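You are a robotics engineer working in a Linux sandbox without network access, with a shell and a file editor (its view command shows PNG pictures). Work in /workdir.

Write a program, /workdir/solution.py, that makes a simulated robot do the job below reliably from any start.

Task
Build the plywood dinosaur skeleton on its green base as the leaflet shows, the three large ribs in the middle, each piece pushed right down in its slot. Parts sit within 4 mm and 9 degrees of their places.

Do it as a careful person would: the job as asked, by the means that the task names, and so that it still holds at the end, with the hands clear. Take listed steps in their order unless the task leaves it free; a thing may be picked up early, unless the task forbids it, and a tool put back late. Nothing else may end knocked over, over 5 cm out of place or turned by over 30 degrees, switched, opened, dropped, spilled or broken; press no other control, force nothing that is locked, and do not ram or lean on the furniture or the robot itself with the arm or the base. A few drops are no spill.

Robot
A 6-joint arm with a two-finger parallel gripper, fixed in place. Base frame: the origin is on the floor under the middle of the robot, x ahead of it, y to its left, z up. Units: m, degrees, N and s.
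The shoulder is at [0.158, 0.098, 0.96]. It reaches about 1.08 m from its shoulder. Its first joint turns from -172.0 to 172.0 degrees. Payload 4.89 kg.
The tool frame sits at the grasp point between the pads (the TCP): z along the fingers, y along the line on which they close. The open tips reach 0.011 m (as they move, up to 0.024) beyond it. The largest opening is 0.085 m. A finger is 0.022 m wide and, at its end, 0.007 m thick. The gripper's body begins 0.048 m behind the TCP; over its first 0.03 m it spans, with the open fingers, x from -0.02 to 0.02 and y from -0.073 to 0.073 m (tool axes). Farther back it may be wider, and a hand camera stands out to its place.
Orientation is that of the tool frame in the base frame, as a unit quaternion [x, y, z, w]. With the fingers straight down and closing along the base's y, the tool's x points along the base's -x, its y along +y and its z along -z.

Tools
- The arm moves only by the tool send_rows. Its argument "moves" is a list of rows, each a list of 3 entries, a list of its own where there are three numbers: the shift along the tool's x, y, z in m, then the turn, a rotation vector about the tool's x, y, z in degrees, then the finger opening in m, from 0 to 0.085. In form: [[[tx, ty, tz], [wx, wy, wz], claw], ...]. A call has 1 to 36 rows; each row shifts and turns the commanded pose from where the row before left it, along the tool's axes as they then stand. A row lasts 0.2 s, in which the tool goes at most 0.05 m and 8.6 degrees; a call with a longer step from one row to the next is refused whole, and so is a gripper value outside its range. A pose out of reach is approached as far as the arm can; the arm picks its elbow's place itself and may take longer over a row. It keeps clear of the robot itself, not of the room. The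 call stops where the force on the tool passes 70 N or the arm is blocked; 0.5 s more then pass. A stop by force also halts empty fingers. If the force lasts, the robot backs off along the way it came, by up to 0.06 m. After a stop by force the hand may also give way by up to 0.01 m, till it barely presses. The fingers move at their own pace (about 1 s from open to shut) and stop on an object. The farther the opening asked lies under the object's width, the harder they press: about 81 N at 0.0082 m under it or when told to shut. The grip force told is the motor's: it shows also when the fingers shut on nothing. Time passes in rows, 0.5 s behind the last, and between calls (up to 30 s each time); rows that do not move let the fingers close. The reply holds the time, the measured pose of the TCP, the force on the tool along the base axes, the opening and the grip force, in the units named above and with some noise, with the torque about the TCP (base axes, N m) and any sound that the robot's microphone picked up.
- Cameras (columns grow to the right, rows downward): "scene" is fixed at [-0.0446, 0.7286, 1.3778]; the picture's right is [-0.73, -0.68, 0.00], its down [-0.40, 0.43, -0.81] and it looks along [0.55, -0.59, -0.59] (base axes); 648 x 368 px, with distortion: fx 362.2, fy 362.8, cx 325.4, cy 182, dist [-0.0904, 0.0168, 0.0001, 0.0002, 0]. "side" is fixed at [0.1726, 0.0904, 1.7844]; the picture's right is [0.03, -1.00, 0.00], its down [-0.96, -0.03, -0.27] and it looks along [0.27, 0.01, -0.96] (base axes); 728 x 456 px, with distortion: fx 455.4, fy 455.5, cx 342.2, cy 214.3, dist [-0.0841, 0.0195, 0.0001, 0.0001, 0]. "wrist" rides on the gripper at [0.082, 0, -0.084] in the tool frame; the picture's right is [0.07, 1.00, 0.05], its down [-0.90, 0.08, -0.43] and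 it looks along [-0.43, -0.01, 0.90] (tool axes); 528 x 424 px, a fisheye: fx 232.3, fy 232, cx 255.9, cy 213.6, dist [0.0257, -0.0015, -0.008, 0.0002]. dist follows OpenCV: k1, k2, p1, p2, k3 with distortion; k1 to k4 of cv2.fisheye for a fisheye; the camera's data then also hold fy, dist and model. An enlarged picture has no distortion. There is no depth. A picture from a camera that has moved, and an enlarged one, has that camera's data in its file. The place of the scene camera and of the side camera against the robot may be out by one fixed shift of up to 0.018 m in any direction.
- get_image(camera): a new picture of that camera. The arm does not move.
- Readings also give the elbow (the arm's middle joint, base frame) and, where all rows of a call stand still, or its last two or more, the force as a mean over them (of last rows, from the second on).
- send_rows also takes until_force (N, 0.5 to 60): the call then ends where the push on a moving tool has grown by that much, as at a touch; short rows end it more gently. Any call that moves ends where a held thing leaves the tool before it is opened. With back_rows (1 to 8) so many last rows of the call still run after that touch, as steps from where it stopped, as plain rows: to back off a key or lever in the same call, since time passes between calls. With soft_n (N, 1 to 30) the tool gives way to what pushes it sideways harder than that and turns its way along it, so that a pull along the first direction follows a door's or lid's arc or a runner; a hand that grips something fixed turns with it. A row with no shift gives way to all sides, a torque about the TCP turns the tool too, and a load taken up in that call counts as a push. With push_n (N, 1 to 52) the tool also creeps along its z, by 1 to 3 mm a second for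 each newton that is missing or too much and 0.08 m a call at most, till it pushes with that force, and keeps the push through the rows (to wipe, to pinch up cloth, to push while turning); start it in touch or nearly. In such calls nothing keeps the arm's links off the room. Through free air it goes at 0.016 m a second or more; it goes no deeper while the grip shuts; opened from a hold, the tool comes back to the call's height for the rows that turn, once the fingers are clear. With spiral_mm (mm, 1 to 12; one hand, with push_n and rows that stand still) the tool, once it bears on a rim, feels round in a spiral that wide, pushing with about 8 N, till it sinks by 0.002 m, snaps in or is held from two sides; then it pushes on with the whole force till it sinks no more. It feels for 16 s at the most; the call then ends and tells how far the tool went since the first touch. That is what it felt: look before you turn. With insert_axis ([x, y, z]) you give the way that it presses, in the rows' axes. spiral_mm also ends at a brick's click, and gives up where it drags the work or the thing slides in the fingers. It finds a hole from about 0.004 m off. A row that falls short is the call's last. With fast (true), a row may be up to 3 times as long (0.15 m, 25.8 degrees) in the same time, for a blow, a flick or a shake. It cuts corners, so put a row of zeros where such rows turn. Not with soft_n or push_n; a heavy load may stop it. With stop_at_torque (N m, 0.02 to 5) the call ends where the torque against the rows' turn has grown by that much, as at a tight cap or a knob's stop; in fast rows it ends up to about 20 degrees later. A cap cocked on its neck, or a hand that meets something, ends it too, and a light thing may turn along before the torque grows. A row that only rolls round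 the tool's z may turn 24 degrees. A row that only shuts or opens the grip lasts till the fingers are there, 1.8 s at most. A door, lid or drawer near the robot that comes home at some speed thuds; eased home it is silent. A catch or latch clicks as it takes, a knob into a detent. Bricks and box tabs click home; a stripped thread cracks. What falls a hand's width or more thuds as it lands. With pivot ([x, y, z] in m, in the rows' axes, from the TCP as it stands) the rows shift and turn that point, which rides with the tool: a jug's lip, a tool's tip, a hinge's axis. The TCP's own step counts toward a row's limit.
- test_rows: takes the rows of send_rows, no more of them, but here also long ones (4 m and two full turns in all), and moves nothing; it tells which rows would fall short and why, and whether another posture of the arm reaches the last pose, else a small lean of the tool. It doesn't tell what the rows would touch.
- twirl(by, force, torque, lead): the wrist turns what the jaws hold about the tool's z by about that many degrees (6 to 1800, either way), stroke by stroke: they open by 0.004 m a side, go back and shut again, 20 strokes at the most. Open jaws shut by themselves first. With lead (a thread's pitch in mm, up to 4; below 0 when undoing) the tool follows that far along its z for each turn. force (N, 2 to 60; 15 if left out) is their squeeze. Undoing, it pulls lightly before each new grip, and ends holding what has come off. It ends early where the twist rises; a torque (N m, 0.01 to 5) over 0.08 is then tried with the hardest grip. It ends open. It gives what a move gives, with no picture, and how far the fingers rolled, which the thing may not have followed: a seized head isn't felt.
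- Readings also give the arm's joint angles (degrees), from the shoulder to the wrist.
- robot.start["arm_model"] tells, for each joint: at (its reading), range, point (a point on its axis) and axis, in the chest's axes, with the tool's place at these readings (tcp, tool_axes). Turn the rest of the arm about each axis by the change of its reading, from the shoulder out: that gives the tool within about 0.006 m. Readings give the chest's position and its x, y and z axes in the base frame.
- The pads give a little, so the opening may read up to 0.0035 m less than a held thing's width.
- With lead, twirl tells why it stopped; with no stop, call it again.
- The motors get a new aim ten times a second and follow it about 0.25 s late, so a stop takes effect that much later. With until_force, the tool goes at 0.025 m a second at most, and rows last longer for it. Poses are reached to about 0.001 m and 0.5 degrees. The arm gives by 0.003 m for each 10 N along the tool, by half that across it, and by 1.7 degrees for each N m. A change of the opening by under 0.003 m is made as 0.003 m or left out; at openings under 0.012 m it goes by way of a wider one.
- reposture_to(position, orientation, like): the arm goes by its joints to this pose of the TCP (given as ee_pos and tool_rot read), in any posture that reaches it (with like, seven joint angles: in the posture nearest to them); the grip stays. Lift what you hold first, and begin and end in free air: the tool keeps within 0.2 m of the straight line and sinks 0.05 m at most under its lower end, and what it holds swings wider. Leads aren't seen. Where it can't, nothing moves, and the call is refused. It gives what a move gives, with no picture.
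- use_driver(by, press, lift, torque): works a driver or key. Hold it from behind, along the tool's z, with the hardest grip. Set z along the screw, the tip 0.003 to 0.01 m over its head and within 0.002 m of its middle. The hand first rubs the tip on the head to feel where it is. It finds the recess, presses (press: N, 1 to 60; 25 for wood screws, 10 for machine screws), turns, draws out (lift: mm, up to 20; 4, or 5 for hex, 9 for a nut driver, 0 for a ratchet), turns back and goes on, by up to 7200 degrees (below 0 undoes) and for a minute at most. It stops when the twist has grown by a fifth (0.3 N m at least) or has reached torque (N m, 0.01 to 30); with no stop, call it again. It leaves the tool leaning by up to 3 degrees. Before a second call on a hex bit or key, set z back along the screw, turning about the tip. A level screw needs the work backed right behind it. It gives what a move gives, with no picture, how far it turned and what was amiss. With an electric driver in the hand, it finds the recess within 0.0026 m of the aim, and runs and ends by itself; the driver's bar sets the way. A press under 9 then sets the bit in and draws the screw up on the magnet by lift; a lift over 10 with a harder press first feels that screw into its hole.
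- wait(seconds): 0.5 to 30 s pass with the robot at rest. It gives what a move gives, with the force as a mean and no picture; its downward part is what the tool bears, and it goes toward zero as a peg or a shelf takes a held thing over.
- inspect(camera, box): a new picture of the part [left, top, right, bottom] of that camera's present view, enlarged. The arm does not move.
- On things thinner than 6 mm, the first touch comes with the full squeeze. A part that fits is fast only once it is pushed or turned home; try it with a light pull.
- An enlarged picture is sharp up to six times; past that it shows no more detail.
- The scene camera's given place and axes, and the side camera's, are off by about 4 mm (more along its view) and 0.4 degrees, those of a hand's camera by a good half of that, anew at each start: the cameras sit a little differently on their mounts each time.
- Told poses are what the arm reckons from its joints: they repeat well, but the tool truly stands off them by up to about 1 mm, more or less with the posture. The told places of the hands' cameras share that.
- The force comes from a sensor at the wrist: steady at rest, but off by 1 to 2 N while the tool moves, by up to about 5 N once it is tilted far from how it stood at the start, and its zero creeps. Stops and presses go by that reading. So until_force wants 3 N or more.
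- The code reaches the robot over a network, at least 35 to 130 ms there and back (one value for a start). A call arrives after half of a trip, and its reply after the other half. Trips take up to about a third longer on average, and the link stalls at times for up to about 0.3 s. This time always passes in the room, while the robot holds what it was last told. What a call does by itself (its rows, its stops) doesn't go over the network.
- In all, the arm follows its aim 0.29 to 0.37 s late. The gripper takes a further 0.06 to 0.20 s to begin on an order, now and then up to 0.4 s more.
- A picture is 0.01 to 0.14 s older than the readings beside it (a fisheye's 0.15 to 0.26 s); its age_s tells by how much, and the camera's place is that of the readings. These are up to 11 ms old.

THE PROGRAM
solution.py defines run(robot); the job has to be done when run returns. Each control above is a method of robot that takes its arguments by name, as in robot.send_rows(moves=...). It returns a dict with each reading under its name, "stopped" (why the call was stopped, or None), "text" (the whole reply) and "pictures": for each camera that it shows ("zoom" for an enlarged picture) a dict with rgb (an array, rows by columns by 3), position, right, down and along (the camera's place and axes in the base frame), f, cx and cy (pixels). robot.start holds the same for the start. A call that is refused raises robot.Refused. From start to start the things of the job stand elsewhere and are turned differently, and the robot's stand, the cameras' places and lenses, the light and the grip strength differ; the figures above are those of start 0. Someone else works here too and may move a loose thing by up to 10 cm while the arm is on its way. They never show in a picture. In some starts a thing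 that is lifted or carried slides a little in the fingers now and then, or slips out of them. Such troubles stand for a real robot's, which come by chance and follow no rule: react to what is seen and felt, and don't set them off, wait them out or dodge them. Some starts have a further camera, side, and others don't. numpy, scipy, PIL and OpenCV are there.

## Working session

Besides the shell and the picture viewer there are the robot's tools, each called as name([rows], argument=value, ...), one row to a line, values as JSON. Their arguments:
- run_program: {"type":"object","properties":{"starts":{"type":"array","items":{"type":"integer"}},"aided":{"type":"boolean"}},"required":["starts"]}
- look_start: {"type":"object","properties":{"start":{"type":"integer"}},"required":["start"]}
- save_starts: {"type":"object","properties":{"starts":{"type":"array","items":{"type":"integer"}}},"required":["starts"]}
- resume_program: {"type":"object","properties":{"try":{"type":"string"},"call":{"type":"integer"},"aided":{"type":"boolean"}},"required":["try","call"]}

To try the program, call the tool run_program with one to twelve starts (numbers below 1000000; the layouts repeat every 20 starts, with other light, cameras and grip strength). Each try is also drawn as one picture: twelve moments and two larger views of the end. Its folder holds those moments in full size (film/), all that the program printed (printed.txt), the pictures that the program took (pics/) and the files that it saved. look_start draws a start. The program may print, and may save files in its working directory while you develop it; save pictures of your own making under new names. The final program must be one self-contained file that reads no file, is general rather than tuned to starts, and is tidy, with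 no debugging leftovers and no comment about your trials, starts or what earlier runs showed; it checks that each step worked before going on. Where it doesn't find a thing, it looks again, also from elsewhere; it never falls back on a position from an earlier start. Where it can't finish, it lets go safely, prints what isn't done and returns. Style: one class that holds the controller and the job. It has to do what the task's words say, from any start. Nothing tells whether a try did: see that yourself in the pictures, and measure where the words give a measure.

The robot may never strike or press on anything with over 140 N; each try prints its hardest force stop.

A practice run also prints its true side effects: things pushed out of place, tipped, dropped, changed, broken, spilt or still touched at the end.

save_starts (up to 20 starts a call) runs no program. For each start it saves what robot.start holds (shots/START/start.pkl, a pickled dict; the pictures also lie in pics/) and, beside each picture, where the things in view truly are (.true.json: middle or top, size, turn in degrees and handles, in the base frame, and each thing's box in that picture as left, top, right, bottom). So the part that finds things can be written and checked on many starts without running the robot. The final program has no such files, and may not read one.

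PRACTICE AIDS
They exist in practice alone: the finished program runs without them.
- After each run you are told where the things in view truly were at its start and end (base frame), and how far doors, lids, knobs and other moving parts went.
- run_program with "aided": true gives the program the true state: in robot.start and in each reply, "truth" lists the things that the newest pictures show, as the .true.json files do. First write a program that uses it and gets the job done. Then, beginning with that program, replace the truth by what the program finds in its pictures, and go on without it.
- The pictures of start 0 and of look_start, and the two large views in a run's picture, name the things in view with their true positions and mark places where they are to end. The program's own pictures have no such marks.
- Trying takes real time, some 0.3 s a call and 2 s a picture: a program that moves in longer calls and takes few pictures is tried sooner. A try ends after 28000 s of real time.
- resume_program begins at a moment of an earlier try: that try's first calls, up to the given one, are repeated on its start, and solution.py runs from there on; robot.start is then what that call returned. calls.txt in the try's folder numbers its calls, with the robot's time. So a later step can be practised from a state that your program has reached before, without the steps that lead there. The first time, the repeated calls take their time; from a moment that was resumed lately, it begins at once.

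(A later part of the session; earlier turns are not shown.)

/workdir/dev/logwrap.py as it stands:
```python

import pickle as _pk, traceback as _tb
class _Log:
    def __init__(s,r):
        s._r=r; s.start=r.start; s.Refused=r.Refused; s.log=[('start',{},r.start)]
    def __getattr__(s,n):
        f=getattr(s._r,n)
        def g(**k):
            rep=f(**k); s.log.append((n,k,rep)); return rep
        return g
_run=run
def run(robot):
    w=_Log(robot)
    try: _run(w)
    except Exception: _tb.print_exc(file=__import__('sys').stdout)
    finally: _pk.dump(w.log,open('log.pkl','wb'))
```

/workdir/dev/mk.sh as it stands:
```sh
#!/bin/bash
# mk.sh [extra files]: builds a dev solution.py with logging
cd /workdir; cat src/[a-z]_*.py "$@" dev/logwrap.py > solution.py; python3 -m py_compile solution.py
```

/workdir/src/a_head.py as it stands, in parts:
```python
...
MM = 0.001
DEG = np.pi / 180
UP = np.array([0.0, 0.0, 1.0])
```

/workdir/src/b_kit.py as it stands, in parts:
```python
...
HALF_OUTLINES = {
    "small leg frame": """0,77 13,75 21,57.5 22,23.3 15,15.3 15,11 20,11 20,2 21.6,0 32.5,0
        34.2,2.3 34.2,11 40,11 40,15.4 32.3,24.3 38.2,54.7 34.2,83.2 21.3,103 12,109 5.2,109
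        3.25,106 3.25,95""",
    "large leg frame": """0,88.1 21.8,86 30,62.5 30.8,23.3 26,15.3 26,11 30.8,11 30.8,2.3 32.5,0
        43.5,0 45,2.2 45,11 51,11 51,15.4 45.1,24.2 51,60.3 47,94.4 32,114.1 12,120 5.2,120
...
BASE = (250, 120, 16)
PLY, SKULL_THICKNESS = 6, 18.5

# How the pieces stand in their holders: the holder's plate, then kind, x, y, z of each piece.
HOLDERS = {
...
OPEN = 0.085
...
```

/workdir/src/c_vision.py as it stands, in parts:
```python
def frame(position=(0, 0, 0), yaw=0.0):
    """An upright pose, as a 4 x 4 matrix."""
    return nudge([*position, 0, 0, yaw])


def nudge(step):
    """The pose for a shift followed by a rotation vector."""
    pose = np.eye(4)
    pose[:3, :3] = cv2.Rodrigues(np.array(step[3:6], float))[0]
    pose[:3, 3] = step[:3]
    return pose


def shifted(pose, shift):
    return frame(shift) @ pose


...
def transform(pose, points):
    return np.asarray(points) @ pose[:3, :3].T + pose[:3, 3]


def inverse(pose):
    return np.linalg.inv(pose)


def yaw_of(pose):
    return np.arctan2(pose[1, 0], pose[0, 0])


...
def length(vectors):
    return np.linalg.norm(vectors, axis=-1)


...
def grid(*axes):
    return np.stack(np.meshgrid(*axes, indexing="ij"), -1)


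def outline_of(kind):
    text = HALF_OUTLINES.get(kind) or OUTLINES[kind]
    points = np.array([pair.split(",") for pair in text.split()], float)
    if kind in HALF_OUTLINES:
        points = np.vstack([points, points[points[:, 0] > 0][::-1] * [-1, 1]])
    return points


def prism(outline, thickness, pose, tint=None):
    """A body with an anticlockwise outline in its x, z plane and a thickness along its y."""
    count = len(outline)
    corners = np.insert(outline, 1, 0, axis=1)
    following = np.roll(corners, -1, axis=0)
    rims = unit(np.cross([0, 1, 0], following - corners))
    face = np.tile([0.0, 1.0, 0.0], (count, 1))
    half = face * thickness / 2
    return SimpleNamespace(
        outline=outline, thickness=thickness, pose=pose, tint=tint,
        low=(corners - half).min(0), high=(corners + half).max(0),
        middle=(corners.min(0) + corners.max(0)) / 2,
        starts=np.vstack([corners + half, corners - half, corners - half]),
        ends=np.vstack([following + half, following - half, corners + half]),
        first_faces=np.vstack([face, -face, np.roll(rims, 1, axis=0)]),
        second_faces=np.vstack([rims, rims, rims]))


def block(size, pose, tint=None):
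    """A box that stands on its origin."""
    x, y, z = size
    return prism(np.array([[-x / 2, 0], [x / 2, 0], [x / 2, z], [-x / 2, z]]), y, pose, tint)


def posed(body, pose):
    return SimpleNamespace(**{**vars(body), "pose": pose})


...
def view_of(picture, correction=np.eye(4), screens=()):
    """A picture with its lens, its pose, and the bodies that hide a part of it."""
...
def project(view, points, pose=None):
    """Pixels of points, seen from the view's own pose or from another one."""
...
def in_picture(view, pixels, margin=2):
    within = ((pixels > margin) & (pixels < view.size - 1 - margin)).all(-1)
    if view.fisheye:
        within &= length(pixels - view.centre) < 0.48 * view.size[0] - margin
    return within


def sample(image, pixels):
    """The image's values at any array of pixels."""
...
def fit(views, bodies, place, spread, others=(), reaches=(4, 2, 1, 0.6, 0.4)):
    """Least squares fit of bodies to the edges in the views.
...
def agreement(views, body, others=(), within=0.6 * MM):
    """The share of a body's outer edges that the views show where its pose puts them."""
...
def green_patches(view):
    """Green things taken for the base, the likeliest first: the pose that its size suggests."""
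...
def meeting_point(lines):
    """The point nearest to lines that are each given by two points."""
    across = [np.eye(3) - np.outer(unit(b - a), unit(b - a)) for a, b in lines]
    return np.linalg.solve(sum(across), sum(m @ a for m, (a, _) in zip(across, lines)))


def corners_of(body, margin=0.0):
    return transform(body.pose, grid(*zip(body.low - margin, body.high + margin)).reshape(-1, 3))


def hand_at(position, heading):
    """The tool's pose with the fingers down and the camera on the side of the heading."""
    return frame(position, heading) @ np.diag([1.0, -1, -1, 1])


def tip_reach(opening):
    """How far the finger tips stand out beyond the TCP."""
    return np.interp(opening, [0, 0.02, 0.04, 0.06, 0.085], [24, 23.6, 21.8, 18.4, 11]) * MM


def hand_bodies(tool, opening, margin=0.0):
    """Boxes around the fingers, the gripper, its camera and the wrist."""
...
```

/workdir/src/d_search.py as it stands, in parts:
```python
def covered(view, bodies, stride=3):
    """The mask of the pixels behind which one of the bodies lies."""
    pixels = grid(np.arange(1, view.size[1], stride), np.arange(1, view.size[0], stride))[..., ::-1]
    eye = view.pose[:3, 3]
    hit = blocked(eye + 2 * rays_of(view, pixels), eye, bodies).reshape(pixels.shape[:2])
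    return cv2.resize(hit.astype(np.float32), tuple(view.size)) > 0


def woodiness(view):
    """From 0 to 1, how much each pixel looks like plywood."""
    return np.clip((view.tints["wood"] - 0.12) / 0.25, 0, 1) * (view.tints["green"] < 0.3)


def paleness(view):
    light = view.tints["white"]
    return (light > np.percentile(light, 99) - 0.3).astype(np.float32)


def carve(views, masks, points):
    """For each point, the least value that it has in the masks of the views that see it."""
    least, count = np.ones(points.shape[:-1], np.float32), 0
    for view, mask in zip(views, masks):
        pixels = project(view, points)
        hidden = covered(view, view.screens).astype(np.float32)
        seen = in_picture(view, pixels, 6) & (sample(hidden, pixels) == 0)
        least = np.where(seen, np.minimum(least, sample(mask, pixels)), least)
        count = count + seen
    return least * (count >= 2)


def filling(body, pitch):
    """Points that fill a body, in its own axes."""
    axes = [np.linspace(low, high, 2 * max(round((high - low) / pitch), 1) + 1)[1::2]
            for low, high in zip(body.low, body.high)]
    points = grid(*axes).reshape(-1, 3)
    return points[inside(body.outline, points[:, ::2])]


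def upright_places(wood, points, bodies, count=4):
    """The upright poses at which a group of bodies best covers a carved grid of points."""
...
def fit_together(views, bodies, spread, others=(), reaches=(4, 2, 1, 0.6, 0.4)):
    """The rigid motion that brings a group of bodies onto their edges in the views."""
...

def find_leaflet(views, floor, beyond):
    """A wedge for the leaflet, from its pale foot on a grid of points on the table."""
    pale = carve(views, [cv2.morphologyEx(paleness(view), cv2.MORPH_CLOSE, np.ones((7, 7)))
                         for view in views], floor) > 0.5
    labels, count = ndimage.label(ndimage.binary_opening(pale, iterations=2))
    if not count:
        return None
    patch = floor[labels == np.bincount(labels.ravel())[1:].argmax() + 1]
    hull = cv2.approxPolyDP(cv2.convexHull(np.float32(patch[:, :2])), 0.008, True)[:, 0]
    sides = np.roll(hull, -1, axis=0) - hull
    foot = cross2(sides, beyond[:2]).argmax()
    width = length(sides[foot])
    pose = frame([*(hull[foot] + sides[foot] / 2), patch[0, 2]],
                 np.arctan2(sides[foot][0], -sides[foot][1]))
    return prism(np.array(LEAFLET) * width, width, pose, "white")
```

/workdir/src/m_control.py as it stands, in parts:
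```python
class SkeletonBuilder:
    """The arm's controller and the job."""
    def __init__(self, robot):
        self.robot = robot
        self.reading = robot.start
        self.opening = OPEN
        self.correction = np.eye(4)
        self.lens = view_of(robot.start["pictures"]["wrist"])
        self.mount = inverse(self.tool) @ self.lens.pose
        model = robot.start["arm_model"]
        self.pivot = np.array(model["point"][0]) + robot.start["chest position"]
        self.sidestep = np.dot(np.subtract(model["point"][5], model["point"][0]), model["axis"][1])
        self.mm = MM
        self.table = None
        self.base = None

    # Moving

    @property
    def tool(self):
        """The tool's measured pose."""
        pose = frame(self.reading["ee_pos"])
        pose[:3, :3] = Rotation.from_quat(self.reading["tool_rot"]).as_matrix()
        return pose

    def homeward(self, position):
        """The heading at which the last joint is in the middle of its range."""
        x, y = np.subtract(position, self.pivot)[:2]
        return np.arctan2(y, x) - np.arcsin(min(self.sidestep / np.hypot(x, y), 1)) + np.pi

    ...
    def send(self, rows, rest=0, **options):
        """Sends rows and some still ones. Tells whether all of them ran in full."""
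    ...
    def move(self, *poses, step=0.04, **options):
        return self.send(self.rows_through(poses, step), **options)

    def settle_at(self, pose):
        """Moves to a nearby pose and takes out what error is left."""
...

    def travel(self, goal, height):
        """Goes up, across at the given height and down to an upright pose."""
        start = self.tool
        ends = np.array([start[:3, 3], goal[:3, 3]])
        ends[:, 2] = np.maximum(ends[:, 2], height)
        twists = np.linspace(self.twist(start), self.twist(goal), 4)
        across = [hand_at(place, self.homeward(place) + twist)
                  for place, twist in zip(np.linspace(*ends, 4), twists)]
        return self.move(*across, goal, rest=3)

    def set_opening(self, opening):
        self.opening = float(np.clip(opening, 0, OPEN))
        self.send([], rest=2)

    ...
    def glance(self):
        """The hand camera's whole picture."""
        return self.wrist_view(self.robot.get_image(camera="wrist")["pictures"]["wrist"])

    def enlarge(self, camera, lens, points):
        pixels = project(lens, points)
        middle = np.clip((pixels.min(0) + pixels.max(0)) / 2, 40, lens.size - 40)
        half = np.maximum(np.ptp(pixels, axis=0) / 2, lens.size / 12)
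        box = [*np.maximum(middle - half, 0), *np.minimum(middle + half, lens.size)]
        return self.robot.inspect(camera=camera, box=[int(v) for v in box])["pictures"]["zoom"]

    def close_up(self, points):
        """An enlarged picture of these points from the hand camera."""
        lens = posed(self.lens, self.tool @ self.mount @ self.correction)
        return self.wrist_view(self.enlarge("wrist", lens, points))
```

View /workdir/dev/a.png

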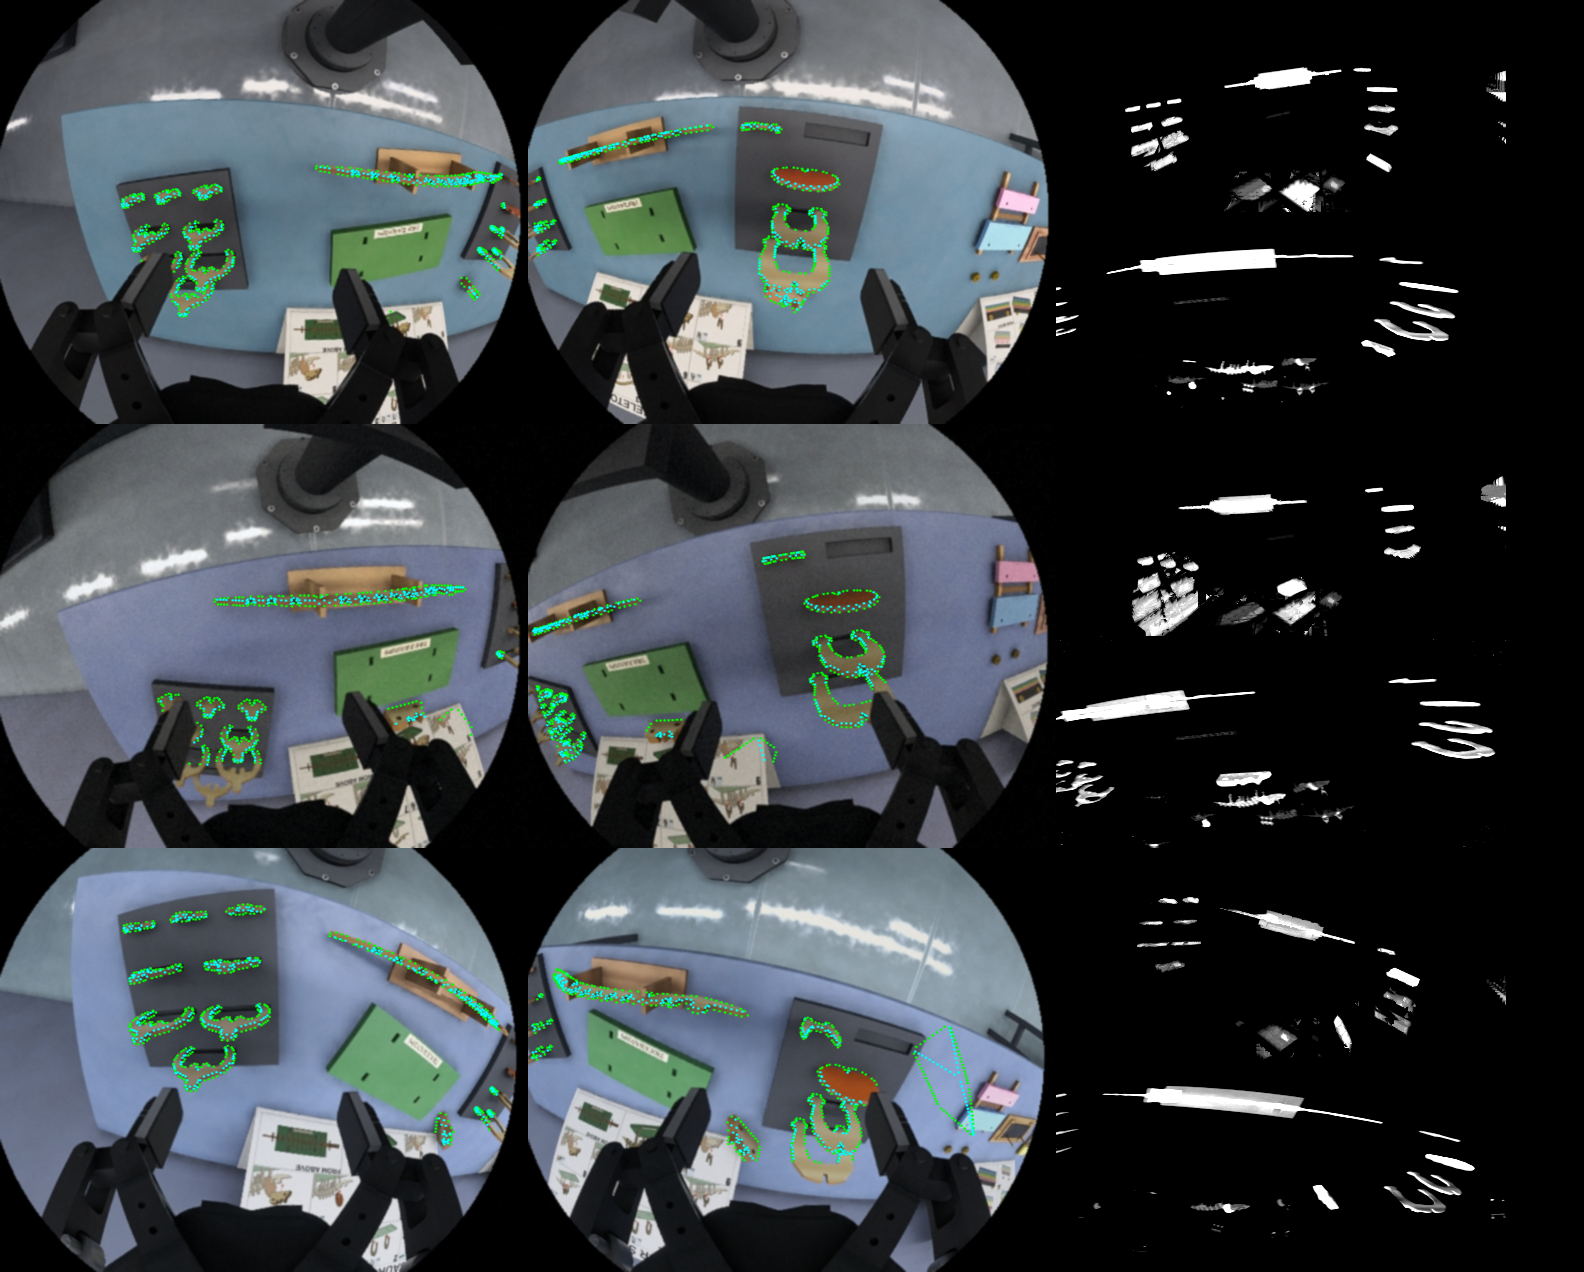

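```bash
cd /workdir/src; python3 - <<'E'
s=open('d_search.py').read()
i=s.index('def paleness'); j=s.index('def carve')
s=s[:i]+s[j:]
i=s.index('def find_leaflet')
s=s[:i]+'''def find_leaflet(views, site):
    """A wedge for the leaflet, whose foot is the longest pale edge on the table beyond the site."""
    pitch = 4 * MM
    floor = grid(np.arange(0.04, 0.36, pitch), np.arange(-0.42, 0.42, pitch), [0])[:, :, 0]
    images = [np.dstack([np.log(view.rgb[..., 0] + 10), view.tints["wood"]])
              + np.where(covered(view, view.screens), np.nan, 0)[..., None] for view in views]
    best = (0, None)
    for yaw in np.arange(-36, 37) * DEG:
        pose = site @ frame(yaw=yaw)
        total, count = 0, 1e-6
        for view, image in zip(views, images):
            pixels = project(view, transform(pose, floor))
            values = sample(image, pixels)
            rise = (values[3:] - values[:-3]).min(-1)
            seen = in_picture(view, pixels)[3:] & ~np.isnan(rise)
            total, count = total + np.where(seen, np.clip(rise, 0, 0.16) - 0.09, 0), count + seen
        run = np.cumsum(total / count, axis=1)
        gain = run - np.minimum.accumulate(run, axis=1)
        row, last = np.unravel_index(gain.argmax(), gain.shape)
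        first = run[row, :last + 1].argmin()
        if gain[row, last] > best[0]:
            width = (last - first) * pitch
            foot = frame((floor[row + 1, first] + floor[row + 2, last]) / 2)
            best = (gain[row, last], prism(np.array(LEAFLET) * width, width, pose @ foot, "white"))
    return best[1]


def skin(body, pitch):
    """Points on the surface of a body, in its own axes."""
    sides = np.roll(body.outline, -1, axis=0)
    rim = np.vstack([np.linspace(a, b, int(length(b - a) / pitch) + 1, endpoint=False)
                     for a, b in zip(body.outline, sides)])
    face = np.unique(filling(body, pitch)[:, ::2], axis=0)
    layers = np.linspace(body.low[1], body.high[1], int(body.thickness / pitch) + 2)
    return np.vstack([np.insert(rim, 1, y, axis=1) for y in layers]
                     + [np.insert(face, 1, y, axis=1) for y in layers[[0, -1]]])


def distances(body, points):
    """How far points lie outside a body's bounding box; below zero within it."""
    local = transform(inverse(body.pose), points)
    beyond = np.maximum(body.low - local, local - body.high)
    return length(np.maximum(beyond, 0)) + np.minimum(beyond.max(-1), 0)

'''
open('d_search.py','w').write(s)
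s=open('b_kit.py').read()
i=s.index('# How the pieces stand')
s=s[:i]+'''# How the kit is laid out: boxes of each holder (size, place, tint), then its pieces (kind, place).
HOLDERS = {
    "rib holder": (
        [((200, 230, 16), (0, 0, 0), "black")],
        [("large rib", (-48, 30, 6)), ("large rib", (48, 30, 6)), ("large rib", (0, 90, 6)),
         ("small rib", (-48, -30, 6)), ("small rib", (48, -30, 6)), ("tail bone", (-66, -90, 6)),
         ("tail bone", (0, -90, 6)), ("tail bone", (66, -90, 6))]),
    "leg holder": (
        [((200, 230, 16), (0, 0, 0), "black")],
        [("small leg frame", (0, 30, 6)), ("large leg frame", (0, 90, 6)),
         ("neck frill", (0, -30, 6)), ("horn piece", (62, -90, 6))]),
    "backbone holder": (
        [((180, 56, 8), (0, 0, 0), "wood"), ((6, 36, 75), (66, 0, 8), "wood"),
         ((6, 36, 75), (-66, 0, 8), "wood")],
        [("backbone", (0, 0, 12))]),
    "table": ([], [("skull", (0, 0, 0))]),
}

# The leaflet's steps: the piece, what it goes into, its place there and its turn in degrees.
STEPS = (
    ("small leg frame", "base", (66, 0, 5), 90),
    ("large leg frame", "base", (-66, 0, 5), 90),
    ("backbone", "base", (0, 0, 52), 0),
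    ("large rib", "backbone", (22, 0, -2), 90),
    ("large rib", "backbone", (0, 0, 1), 90),
    ("large rib", "backbone", (-22, 0, 2), 90),
    ("small rib", "backbone", (44, 0, 13), 90),
    ("small rib", "backbone", (-44, 0, 21), 90),
    ("tail bone", "backbone", (-94, 0, 35), 90),
    ("tail bone", "backbone", (-118, 0, 24), 90),
    ("tail bone", "backbone", (-142, 0, 12), 90),
    ("neck frill", "backbone", (92, 0, 26), 90),
    ("skull", "backbone", (149, 0, 32), 0),
    ("horn piece", "skull", (-8.25, 0, 25), 90),
)

# For each piece: x, z of the finger tips on it, its width if it is taken by its edges and not
# by its faces, and how far it slides from the first possible touch down into its seat.
GRIPS = {
    "small leg frame": ((0, 83), None, 11),
    "large leg frame": ((0, 94), None, 11),
    "backbone": ((0, 51), None, 28),
    "large rib": ((0, 81.5), 14, 28),
    "small rib": ((0, 61.5), 14, 28),
    "tail bone": ((0, 12.5), 42, 28),
    "neck frill": ((0, 54), None, 28),
    "skull": ((-18, 15), None, 21),
    "horn piece": ((0, 26), 48, 22),
}

# The leaflet's stand seen from its side, in widths of the leaflet.
LEAFLET = ((0, 0), (0.47, 0), (0.31, 0.64))
'''
open('b_kit.py','w').write(s)
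s=open('m_control.py').read()
s=s.replace('''        self.table = None
        self.base = None
''','''        self.base = None
        self.site = None
        self.leaflet = None
        self.groups = {}
        self.built = []
        self.held = None
        self.in_hand = None
''')
i=s.index('    def travel('); j=s.index('    def set_opening')
s=s[:i]+'''    def crossing(self, goal, height, count):
        """Upright poses on the level way from the tool to a goal."""
        start = self.tool
        ends = np.array([start[:3, 3], goal[:3, 3]])
        ends[:, 2] = np.maximum(ends[:, 2], height)
        twists = np.linspace(self.twist(start), self.twist(goal), count)
        return [hand_at(place, self.homeward(place) + twist)
                for place, twist in zip(np.linspace(*ends, count), twists)]

    def travel(self, goal):
        """Goes up, across above all that stands on the table, and down to a pose."""
        height = min(self.tool[2, 3], goal[2, 3])
        if self.groups:
            points = self.obstacles()
            while any(self.room(pose, self.grip_width(), points, self.held) < 0.02
                      for pose in self.crossing(goal, height, 16)):
                height += 0.01
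        return self.move(*self.crossing(goal, height, 4), goal, rest=3)

    def grip_width(self):
        return max(self.reading["grip_width"], self.opening)

    def bodies(self, *without):
        """All that is known to stand on the table."""
        known = [self.base, self.leaflet, *self.built, *sum(self.groups.values(), [])]
        return [body for body in known
                if not any(body is other for other in (None, self.held, *without))]

    def obstacles(self, *without):
        return np.vstack([transform(body.pose, body.skin) for body in self.bodies(*without)])

    def room(self, tool, opening, points, held=None):
        """The least distance from the hand, and what it holds, to any of the points."""
        bodies = hand_bodies(tool, opening) + ([posed(held, tool @ self.in_hand)] if held else [])
        points = points[length(points - tool[:3, 3]) < 0.33]
        return min(distances(body, points).min(initial=1) for body in bodies)

'''+s[j:]
open('m_control.py','w').write(s)
s=open('c_vision.py').read()
s=s.replace('''    return SimpleNamespace(
        outline=outline, thickness''','''    body = SimpleNamespace(
        outline=outline, thickness''').replace('''        second_faces=np.vstack([rims, rims, rims]))
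''','''        second_faces=np.vstack([rims, rims, rims]))
    if tint:
        body.skin = skin(body, {"wood": 3, "white": 12}.get(tint, 6) * MM)
    return body
''').replace("[24, 23.6, 21.8, 18.4, 11]","[23.7, 23.4, 21.7, 18.3, 11]")
open('c_vision.py','w').write(s)
E
cat > n_find.py <<'E'
    # Finding the kit

    def site_at(self, point):
        """A frame at a point, with its x leading away from the robot."""
        return frame(point, np.arctan2(*(point - self.pivot)[1::-1]))

    def measure_base(self, guess):
        """Measures the base, the kit's size and how the hand camera truly sits."""
        site = self.site_at(np.append(guess[:2], self.tool[2, 3]))
        views, lines = [], []
        for side in (-0.1, 0.1):
            place = transform(site, [-0.06, side, 0])
            self.travel(hand_at(place, self.homeward(place)))
            view = self.glance()
            patches = green_patches(view)
            if not patches:
                return False
            lines.append((view.pose[:3, 3], patches[0][:3, 3]))
            views.append(self.close_up(corners_of(block(np.array(BASE) * MM, patches[0]), 0.015)))
        top = meeting_point(lines)
        scale = length(top - lines[1][0]) / length(lines[1][1] - lines[1][0])
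        base = block(np.array(BASE) * scale * MM, frame(top - 12 * MM * UP, yaw_of(patches[0])),
                     "green")
        above = top + 0.14 * UP
        for twist in (-100, 100, 0):
            self.travel(hand_at(above, self.homeward(above) + twist * DEG))
            views.append(self.close_up(corners_of(base, 0.015)))

        def place(x):
            return ([base.pose @ nudge(x[:6]) @ np.diag([1 + x[6]] * 3 + [1])],
                    [view.pose @ nudge(x[7:]) for view in views])

        spread = [0.02, 0.02, 0.02, 0.001, 0.001, 0.1, 0.08, *[0.003] * 3, *[0.004] * 3]
        x = fit(views, [base], place, spread, reaches=(15, 10, 6, 3, 3, 1.5, 1.5, 0.8, 0.8, 0.8))
        (pose,), cameras = place(x)
        views = [posed(view, camera) for view, camera in zip(views, cameras)]
        if agreement(views, posed(base, pose)) < 0.6:
            return False
        self.mm = scale * (1 + x[6]) * MM
        base = block(np.array(BASE) * self.mm, frame(pose[:3, 3], yaw_of(pose)), "green")
        slots = np.array([[66, 24, 16], [66, -24, 16], [-66, 41, 16], [-66, -41, 16]]) * self.mm
        base.pose = min((base.pose, base.pose @ frame(yaw=np.pi)), key=lambda pose: sum(
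            sample(view.tints["white"], project(view, transform(pose, slots))).sum()
            for view in views))

        # Pictures cannot tell the camera's place along the tool, but a touch on the base can.
        axis = views[-1].pose[:3, :3].T @ UP
        top = transform(base.pose, base.high * UP) + tip_reach(0) * UP
        self.opening = 0.0
        self.move(hand_at(top + 0.02 * UP, self.homeward(top)), rest=4)
        touched = not self.move(shifted(self.tool, -0.04 * UP), step=0.002, until_force=4)
        error = self.tool[2, 3] - top[2]
        self.opening = OPEN
        self.move(shifted(self.tool, 0.15 * UP))
        self.correction = nudge(x[7:]) @ frame(error * axis)
        self.base = posed(base, shifted(base.pose, error * UP))
        self.base.kind = "base"
        self.site = self.site_at(self.base.pose[:3, 3])
        dbg('base', self.base.pose, 'k', self.mm * 1000, 'corr', self.correction, 'zerr', error * 1000)
        return touched

    def find_base(self):
        for camera in ("scene", "side", "wrist"):
            if camera in self.robot.start["pictures"]:
                picture = self.robot.get_image(camera=camera)["pictures"][camera]
                for patch in green_patches(view_of(picture))[:1]:
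                    if self.measure_base(patch[:3, 3]):
                        return
        raise RuntimeError("the green base was not found")

    def look_around(self, stands):
        """Whole pictures from places high above the table, given in the site's x, y."""
        views = []
        self.opening = OPEN
        for x, y in stands:
            pose = hand_at(transform(self.site, [x, y, 0.24]), yaw_of(self.site) + np.pi)
            pose = pose @ nudge([0, 0, 0, 0, -14 * DEG, 0])
            if views:
                self.move(pose, rest=3)
            else:
                self.travel(pose)
            views.append(self.glance())
        return views

    def drawn_group(self, name):
        """A holder and its pieces, standing at the table's height over the origin."""
        boxes, pieces = HOLDERS[name]
        foot = frame(self.site[2, 3] * UP)
        group = []
        for size, place, tint in boxes:
            group.append(block(np.array(size) * self.mm, foot @ frame(np.array(place) * self.mm), tint))
            group[-1].kind = name
        for kind, place in pieces:
            thickness = SKULL_THICKNESS if kind == "skull" else PLY
            group.append(prism(outline_of(kind) * self.mm, thickness * self.mm,
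                               foot @ frame(np.array(place) * self.mm), "wood"))
            group[-1].kind = kind
        for body in group:
            body.drawn = body.pose
        return group

    def survey(self, groups):
        """Looks over the whole table for these groups. Returns the names of the missing ones."""
        views = self.look_around([(0, -0.42), (-0.1, -0.25), (-0.02, -0.08), (-0.05, 0.1),
                                  (-0.1, 0.28), (0, 0.45)])
        self.leaflet = find_leaflet(views[1:5], self.site) or self.leaflet
        dbg('leaflet', self.leaflet.thickness, transform(self.leaflet.pose, self.leaflet.middle), self.leaflet.pose)
        points = transform(self.site, grid(np.arange(-130, 110) * 0.003, np.arange(-225, 225) * 0.003,
                                           np.arange(20, 95, 10) * self.mm))
        wood = carve(views, [cv2.dilate(woodiness(view), np.ones((3, 3))) for view in views], points)
        missing = []
        for name, group in groups.items():
            self.groups.pop(name, None)
            others = self.bodies()
            filled = wood > 0
            for body in others:
                wood[filled] *= distances(body, points[filled]) > 8 * MM
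            pieces = [posed(body, body.drawn) for body in group if body.kind in GRIPS]
            results = []
            for pose in upright_places(wood, points, pieces):
                trial = [posed(body, pose @ body.drawn) for body in group]
                pose = fit_together(views, trial, (5, 5, 0.3, 0.1, 0.1, 3), others, (6, 4, 2, 1.5)) @ pose
                trial = [posed(body, pose @ body.drawn) for body in group]
                results.append((np.mean([agreement(views, body, others + trial) for body in trial if body.kind in GRIPS]), pose))
            merit, pose = max(results, key=lambda result: result[0])
            dbg(name, np.array([r[0] for r in results]), pose)
            if merit < 0.45:
                missing.append(name)
                continue
            for body in group:
                body.pose = pose @ body.drawn
            self.groups[name] = group
        return missing

E
cat > p_job.py <<'E'
    # Building

    def grips(self, piece):
        """The two poses of the tool on an upright piece, in the piece's axes, and its width."""
        (x, z), span, _ = GRIPS[piece.kind]
        width = span * self.mm if span else piece.thickness
        place = np.array([x, 0, z]) * self.mm + tip_reach(width) * UP
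        return [hand_at(place, (turn + 90 * bool(span)) * DEG) for turn in (0, 180)], width

    def refit(self, views, bodies, spread, reaches=(4, 2, 1, 0.6, 0.4)):
        others = self.bodies(*bodies)
        if self.held and not any(body is self.held for body in bodies):
            others.append(posed(self.held, self.tool @ self.in_hand))
        motion = fit_together(views, bodies, spread, others, reaches)
        before = bodies[0].pose
        for body in bodies:
            body.pose = motion @ body.pose
        merit = np.mean([agreement(views, body, others + bodies) for body in bodies])
        dbg('   fit', bodies[0].kind, len(bodies), merit, inverse(before) @ bodies[0].pose)
        return merit

    def step(self, kind, host_kind, place, turn):
        dbg('STEP', kind, self.reading['time'])
        host = next(body for body in [self.base, *self.built] if body.kind == host_kind)
        name, piece = next((name, body) for name, group in self.groups.items() for body in group if body.kind == kind)
        grips, width = self.grips(piece)
        grip = min(grips, key=lambda g: abs(self.twist(piece.pose @ g)))
        self.opening = width + 0.014
        self.travel(shifted(piece.pose @ grip, 0.06 * UP))
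        view = self.close_up(corners_of(piece, 0.01))
        self.refit([view], [piece], (2, 2, 0.5, 1, 1, 1))
        self.settle_at(shifted(piece.pose @ grip, 0.035 * UP))
        self.move(piece.pose @ grip, step=0.005, until_force=6)
        self.settle_at(piece.pose @ grip)
        self.set_opening(0)
        dbg('  shut', self.reading['grip_width'], width, self.reading['grasp_force'], self.reading['force'])
        self.groups[name] = [body for body in self.groups[name] if body is not piece]
        self.held, self.in_hand = piece, inverse(self.tool) @ piece.pose
        self.move(shifted(self.tool, 0.03 * UP), step=0.01)
        seats = [frame(np.array(place) * self.mm, (turn + flip) * DEG) for flip in ((0, 180) if kind in HALF_OUTLINES else (0,))]
        seat = min(seats, key=lambda s: abs(self.twist(host.pose @ s @ grip)))
        depth = GRIPS[kind][2] * self.mm
        goal = lambda h: shifted(host.pose @ seat @ inverse(self.in_hand), h * UP)
        self.travel(goal(depth + (0.07 if 'rib' in kind else 0.02)))
        for _ in range(2):
            piece.pose = self.tool @ self.in_hand
            view = self.close_up(corners_of(piece, 0.015))
            self.enlarge('scene', view_of(self.robot.start['pictures']['scene']), corners_of(piece, 0.03))
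            self.refit([view], [piece], (2, 2, 2, 2, 2, 2))
            self.in_hand = inverse(self.tool) @ piece.pose
            whole = self.glance()
            self.refit([view, whole], [self.base, *self.built], (2, 2, 0.5, 0.1, 0.1, 1))
            self.settle_at(goal(depth + 0.005))
        ok = self.move(goal(-0.002), step=0.003, until_force=5)
        dbg('  in', ok, inverse(goal(0)) @ self.tool, self.reading['force'], sounds(self.reading))
        for _ in range(4):
            self.send([[[0, 0, 0.0015], [0, 0, 0], 0]], rest=2)
            dbg('  push', inverse(goal(0)) @ self.tool, self.reading['force'], sounds(self.reading))
        self.move(self.tool)
        self.send([[[0, 0, -0.005], [0, 0, 0], 0]], rest=2)
        self.set_opening(width + 0.012)
        self.held = None
        piece.pose = host.pose @ seat
        self.built.append(piece)
        self.move(shifted(self.tool, 0.06 * UP), rest=3)
        view = self.close_up(corners_of(piece, 0.015))
        self.refit([view], [piece], (2, 2, 2, 2, 2, 2))

    def build(self):
        self.find_base()
        self.survey({name: self.drawn_group(name) for name in HOLDERS})
        for step in STEPS:
            self.step(*step)
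        self.move(shifted(self.tool, 0.1 * UP))


def run(robot):
    SkeletonBuilder(robot).build()
E
cat >> ../dev/logwrap.py <<'E'
def dbg(*a):
    def f(x):
        if isinstance(x,np.ndarray) and x.shape==(4,4):
            return '<'+' '.join(f'{v:.1f}' for v in x[:3,3]*1000)+' | '+' '.join(f'{v:.1f}' for v in Rotation.from_matrix(x[:3,:3]).as_rotvec(degrees=True))+'>'
        if isinstance(x,np.ndarray): return str(np.round(x,3).tolist())
        if isinstance(x,(float,np.floating)): return f'{x:.4g}'
        return str(x)
    print(*map(f,a))
def sounds(r): return [l for l in r['text'].split('\n') if not l.startswith(('time','ee_pos','tool_rot','force','torque','grip_w','grasp_f','joint','elbow','chest','stopped'))]
E
../dev/mk.sh
```

```text
(no output)
```

run_program(starts=[4], aided=true)

```text
start 4: the program ran to its end; ended at 0 s after 0 calls; force stops 0; side effects: none; picture: runs/010_start4/film.png
truly, at the start (base frame, m): small leg frame middle [0.384, 0.408, 0.809], turned 105.0 degrees; large leg frame middle [0.444, 0.424, 0.814], turned 105.0 degrees; large rib middle [0.714, -0.209, 0.802], turned 92.0 degrees; large rib middle [0.717, -0.308, 0.802], turned 92.0 degrees; large rib middle [0.778, -0.257, 0.802], turned 92.0 degrees; small rib middle [0.652, -0.21, 0.792], turned 92.0 degrees; small rib middle [0.654, -0.31, 0.792], turned 92.0 degrees; tail bone middle [0.589, -0.193, 0.775], turned 92.0 degrees; tail bone middle [0.591, -0.262, 0.775], turned 92.0 degrees; tail bone middle [0.593, -0.33, 0.775], turned 92.0 degrees; neck frill middle [0.324, 0.392, 0.794], turned 105.0 degrees; horn piece middle [0.28, 0.314, 0.782], turned 105.0 degrees; dinosaur skull middle [0.604, 0.119, 0.77], turned -75.0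 degrees; dinosaur backbone middle [0.383, -0.068, 0.799], turned -78.0 degrees; rib holder middle [0.684, -0.259, 0.754], turned -88.0 degrees; backbone holder middle [0.383, -0.067, 0.789], turned -78.0 degrees
truly, at the end (base frame, m): small leg frame middle [0.384, 0.408, 0.809], turned 105.0 degrees; large leg frame middle [0.444, 0.424, 0.814], turned 105.0 degrees; large rib middle [0.714, -0.209, 0.802], turned 92.0 degrees; large rib middle [0.717, -0.308, 0.802], turned 92.0 degrees; large rib middle [0.778, -0.257, 0.802], turned 92.0 degrees; small rib middle [0.652, -0.21, 0.792], turned 92.0 degrees; small rib middle [0.654, -0.31, 0.792], turned 92.0 degrees; tail bone middle [0.589, -0.193, 0.775], turned 92.0 degrees; tail bone middle [0.591, -0.262, 0.775], turned 92.0 degrees; tail bone middle [0.593, -0.33, 0.775], turned 92.0 degrees; neck frill middle [0.324, 0.392, 0.794], turned 105.0 degrees; horn piece middle [0.28, 0.314, 0.782], turned 105.0 degrees; dinosaur skull middle [0.604, 0.119, 0.77], turned -75.0 degrees; dinosaur backbone middle [0.383, -0.068, 0.799], turned -78.0 degrees; rib holder middle [0.684, -0.259, 0.754], turned -88.0 degrees; backbone holder middle [0.383, -0.067, 0.789], turned -78.0 degrees
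Traceback (most recent call last):
  File "solution.py", line 954, in run
    try: _run(w)
         ~~~~^^^
  File "solution.py", line 940, in run
    SkeletonBuilder(robot).build()
    ~~~~~~~~~~~~~~~^^^^^^^
  File "solution.py", line 597, in __init__
    self.opening = OPEN
                   ^^^^
NameError: name 'OPEN' is not defined
```

```bash
cd /workdir; head -62 runs/010_start4/printed.txt | cut -c1-150
```

```text
Traceback (most recent call last):
  File "solution.py", line 954, in run
    try: _run(w)
         ~~~~^^^
  File "solution.py", line 940, in run
    SkeletonBuilder(robot).build()
    ~~~~~~~~~~~~~~~^^^^^^^
  File "solution.py", line 597, in __init__
    self.opening = OPEN
                   ^^^^
NameError: name 'OPEN' is not defined
```

```bash
cd /workdir && ls && wc -l src/* && cat dev/mk.sh && cat dev/logwrap.py
```

```text
__pycache__
dev
pics
runs
shots
solution.py
src
start0
   18 src/a_head.py
   89 src/b_kit.py
  364 src/c_vision.py
  118 src/d_search.py
  139 src/m_control.py
  134 src/n_find.py
   78 src/p_job.py
  940 total
#!/bin/bash
# mk.sh [extra files]: builds a dev solution.py with logging
cd /workdir; cat src/[a-z]_*.py "$@" dev/logwrap.py > solution.py; python3 -m py_compile solution.py

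import pickle as _pk, traceback as _tb
class _Log:
    def __init__(s,r):
        s._r=r; s.start=r.start; s.Refused=r.Refused; s.log=[('start',{},r.start)]
    def __getattr__(s,n):
        f=getattr(s._r,n)
        def g(**k):
            rep=f(**k); s.log.append((n,k,rep)); return rep
        return g
_run=run
def run(robot):
    w=_Log(robot)
    try: _run(w)
    except Exception: _tb.print_exc(file=__import__('sys').stdout)
    finally: _pk.dump(w.log,open('log.pkl','wb'))
def dbg(*a):
    def f(x):
        if isinstance(x,np.ndarray) and x.shape==(4,4):
            return '<'+' '.join(f'{v:.1f}' for v in x[:3,3]*1000)+' | '+' '.join(f'{v:.1f}' for v in Rotation.from_matrix(x[:3,:3]).as_rotvec(degrees=True))+'>'
        if isinstance(x,np.ndarray): return str(np.round(x,3).tolist())
        if isinstance(x,(float,np.floating)): return f'{x:.4g}'
        return str(x)
    print(*map(f,a))
def sounds(r): return [l for l in r['text'].split('\n') if not l.startswith(('time','ee_pos','tool_rot','force','torque','grip_w','grasp_f','joint','elbow','chest','stopped'))]
```

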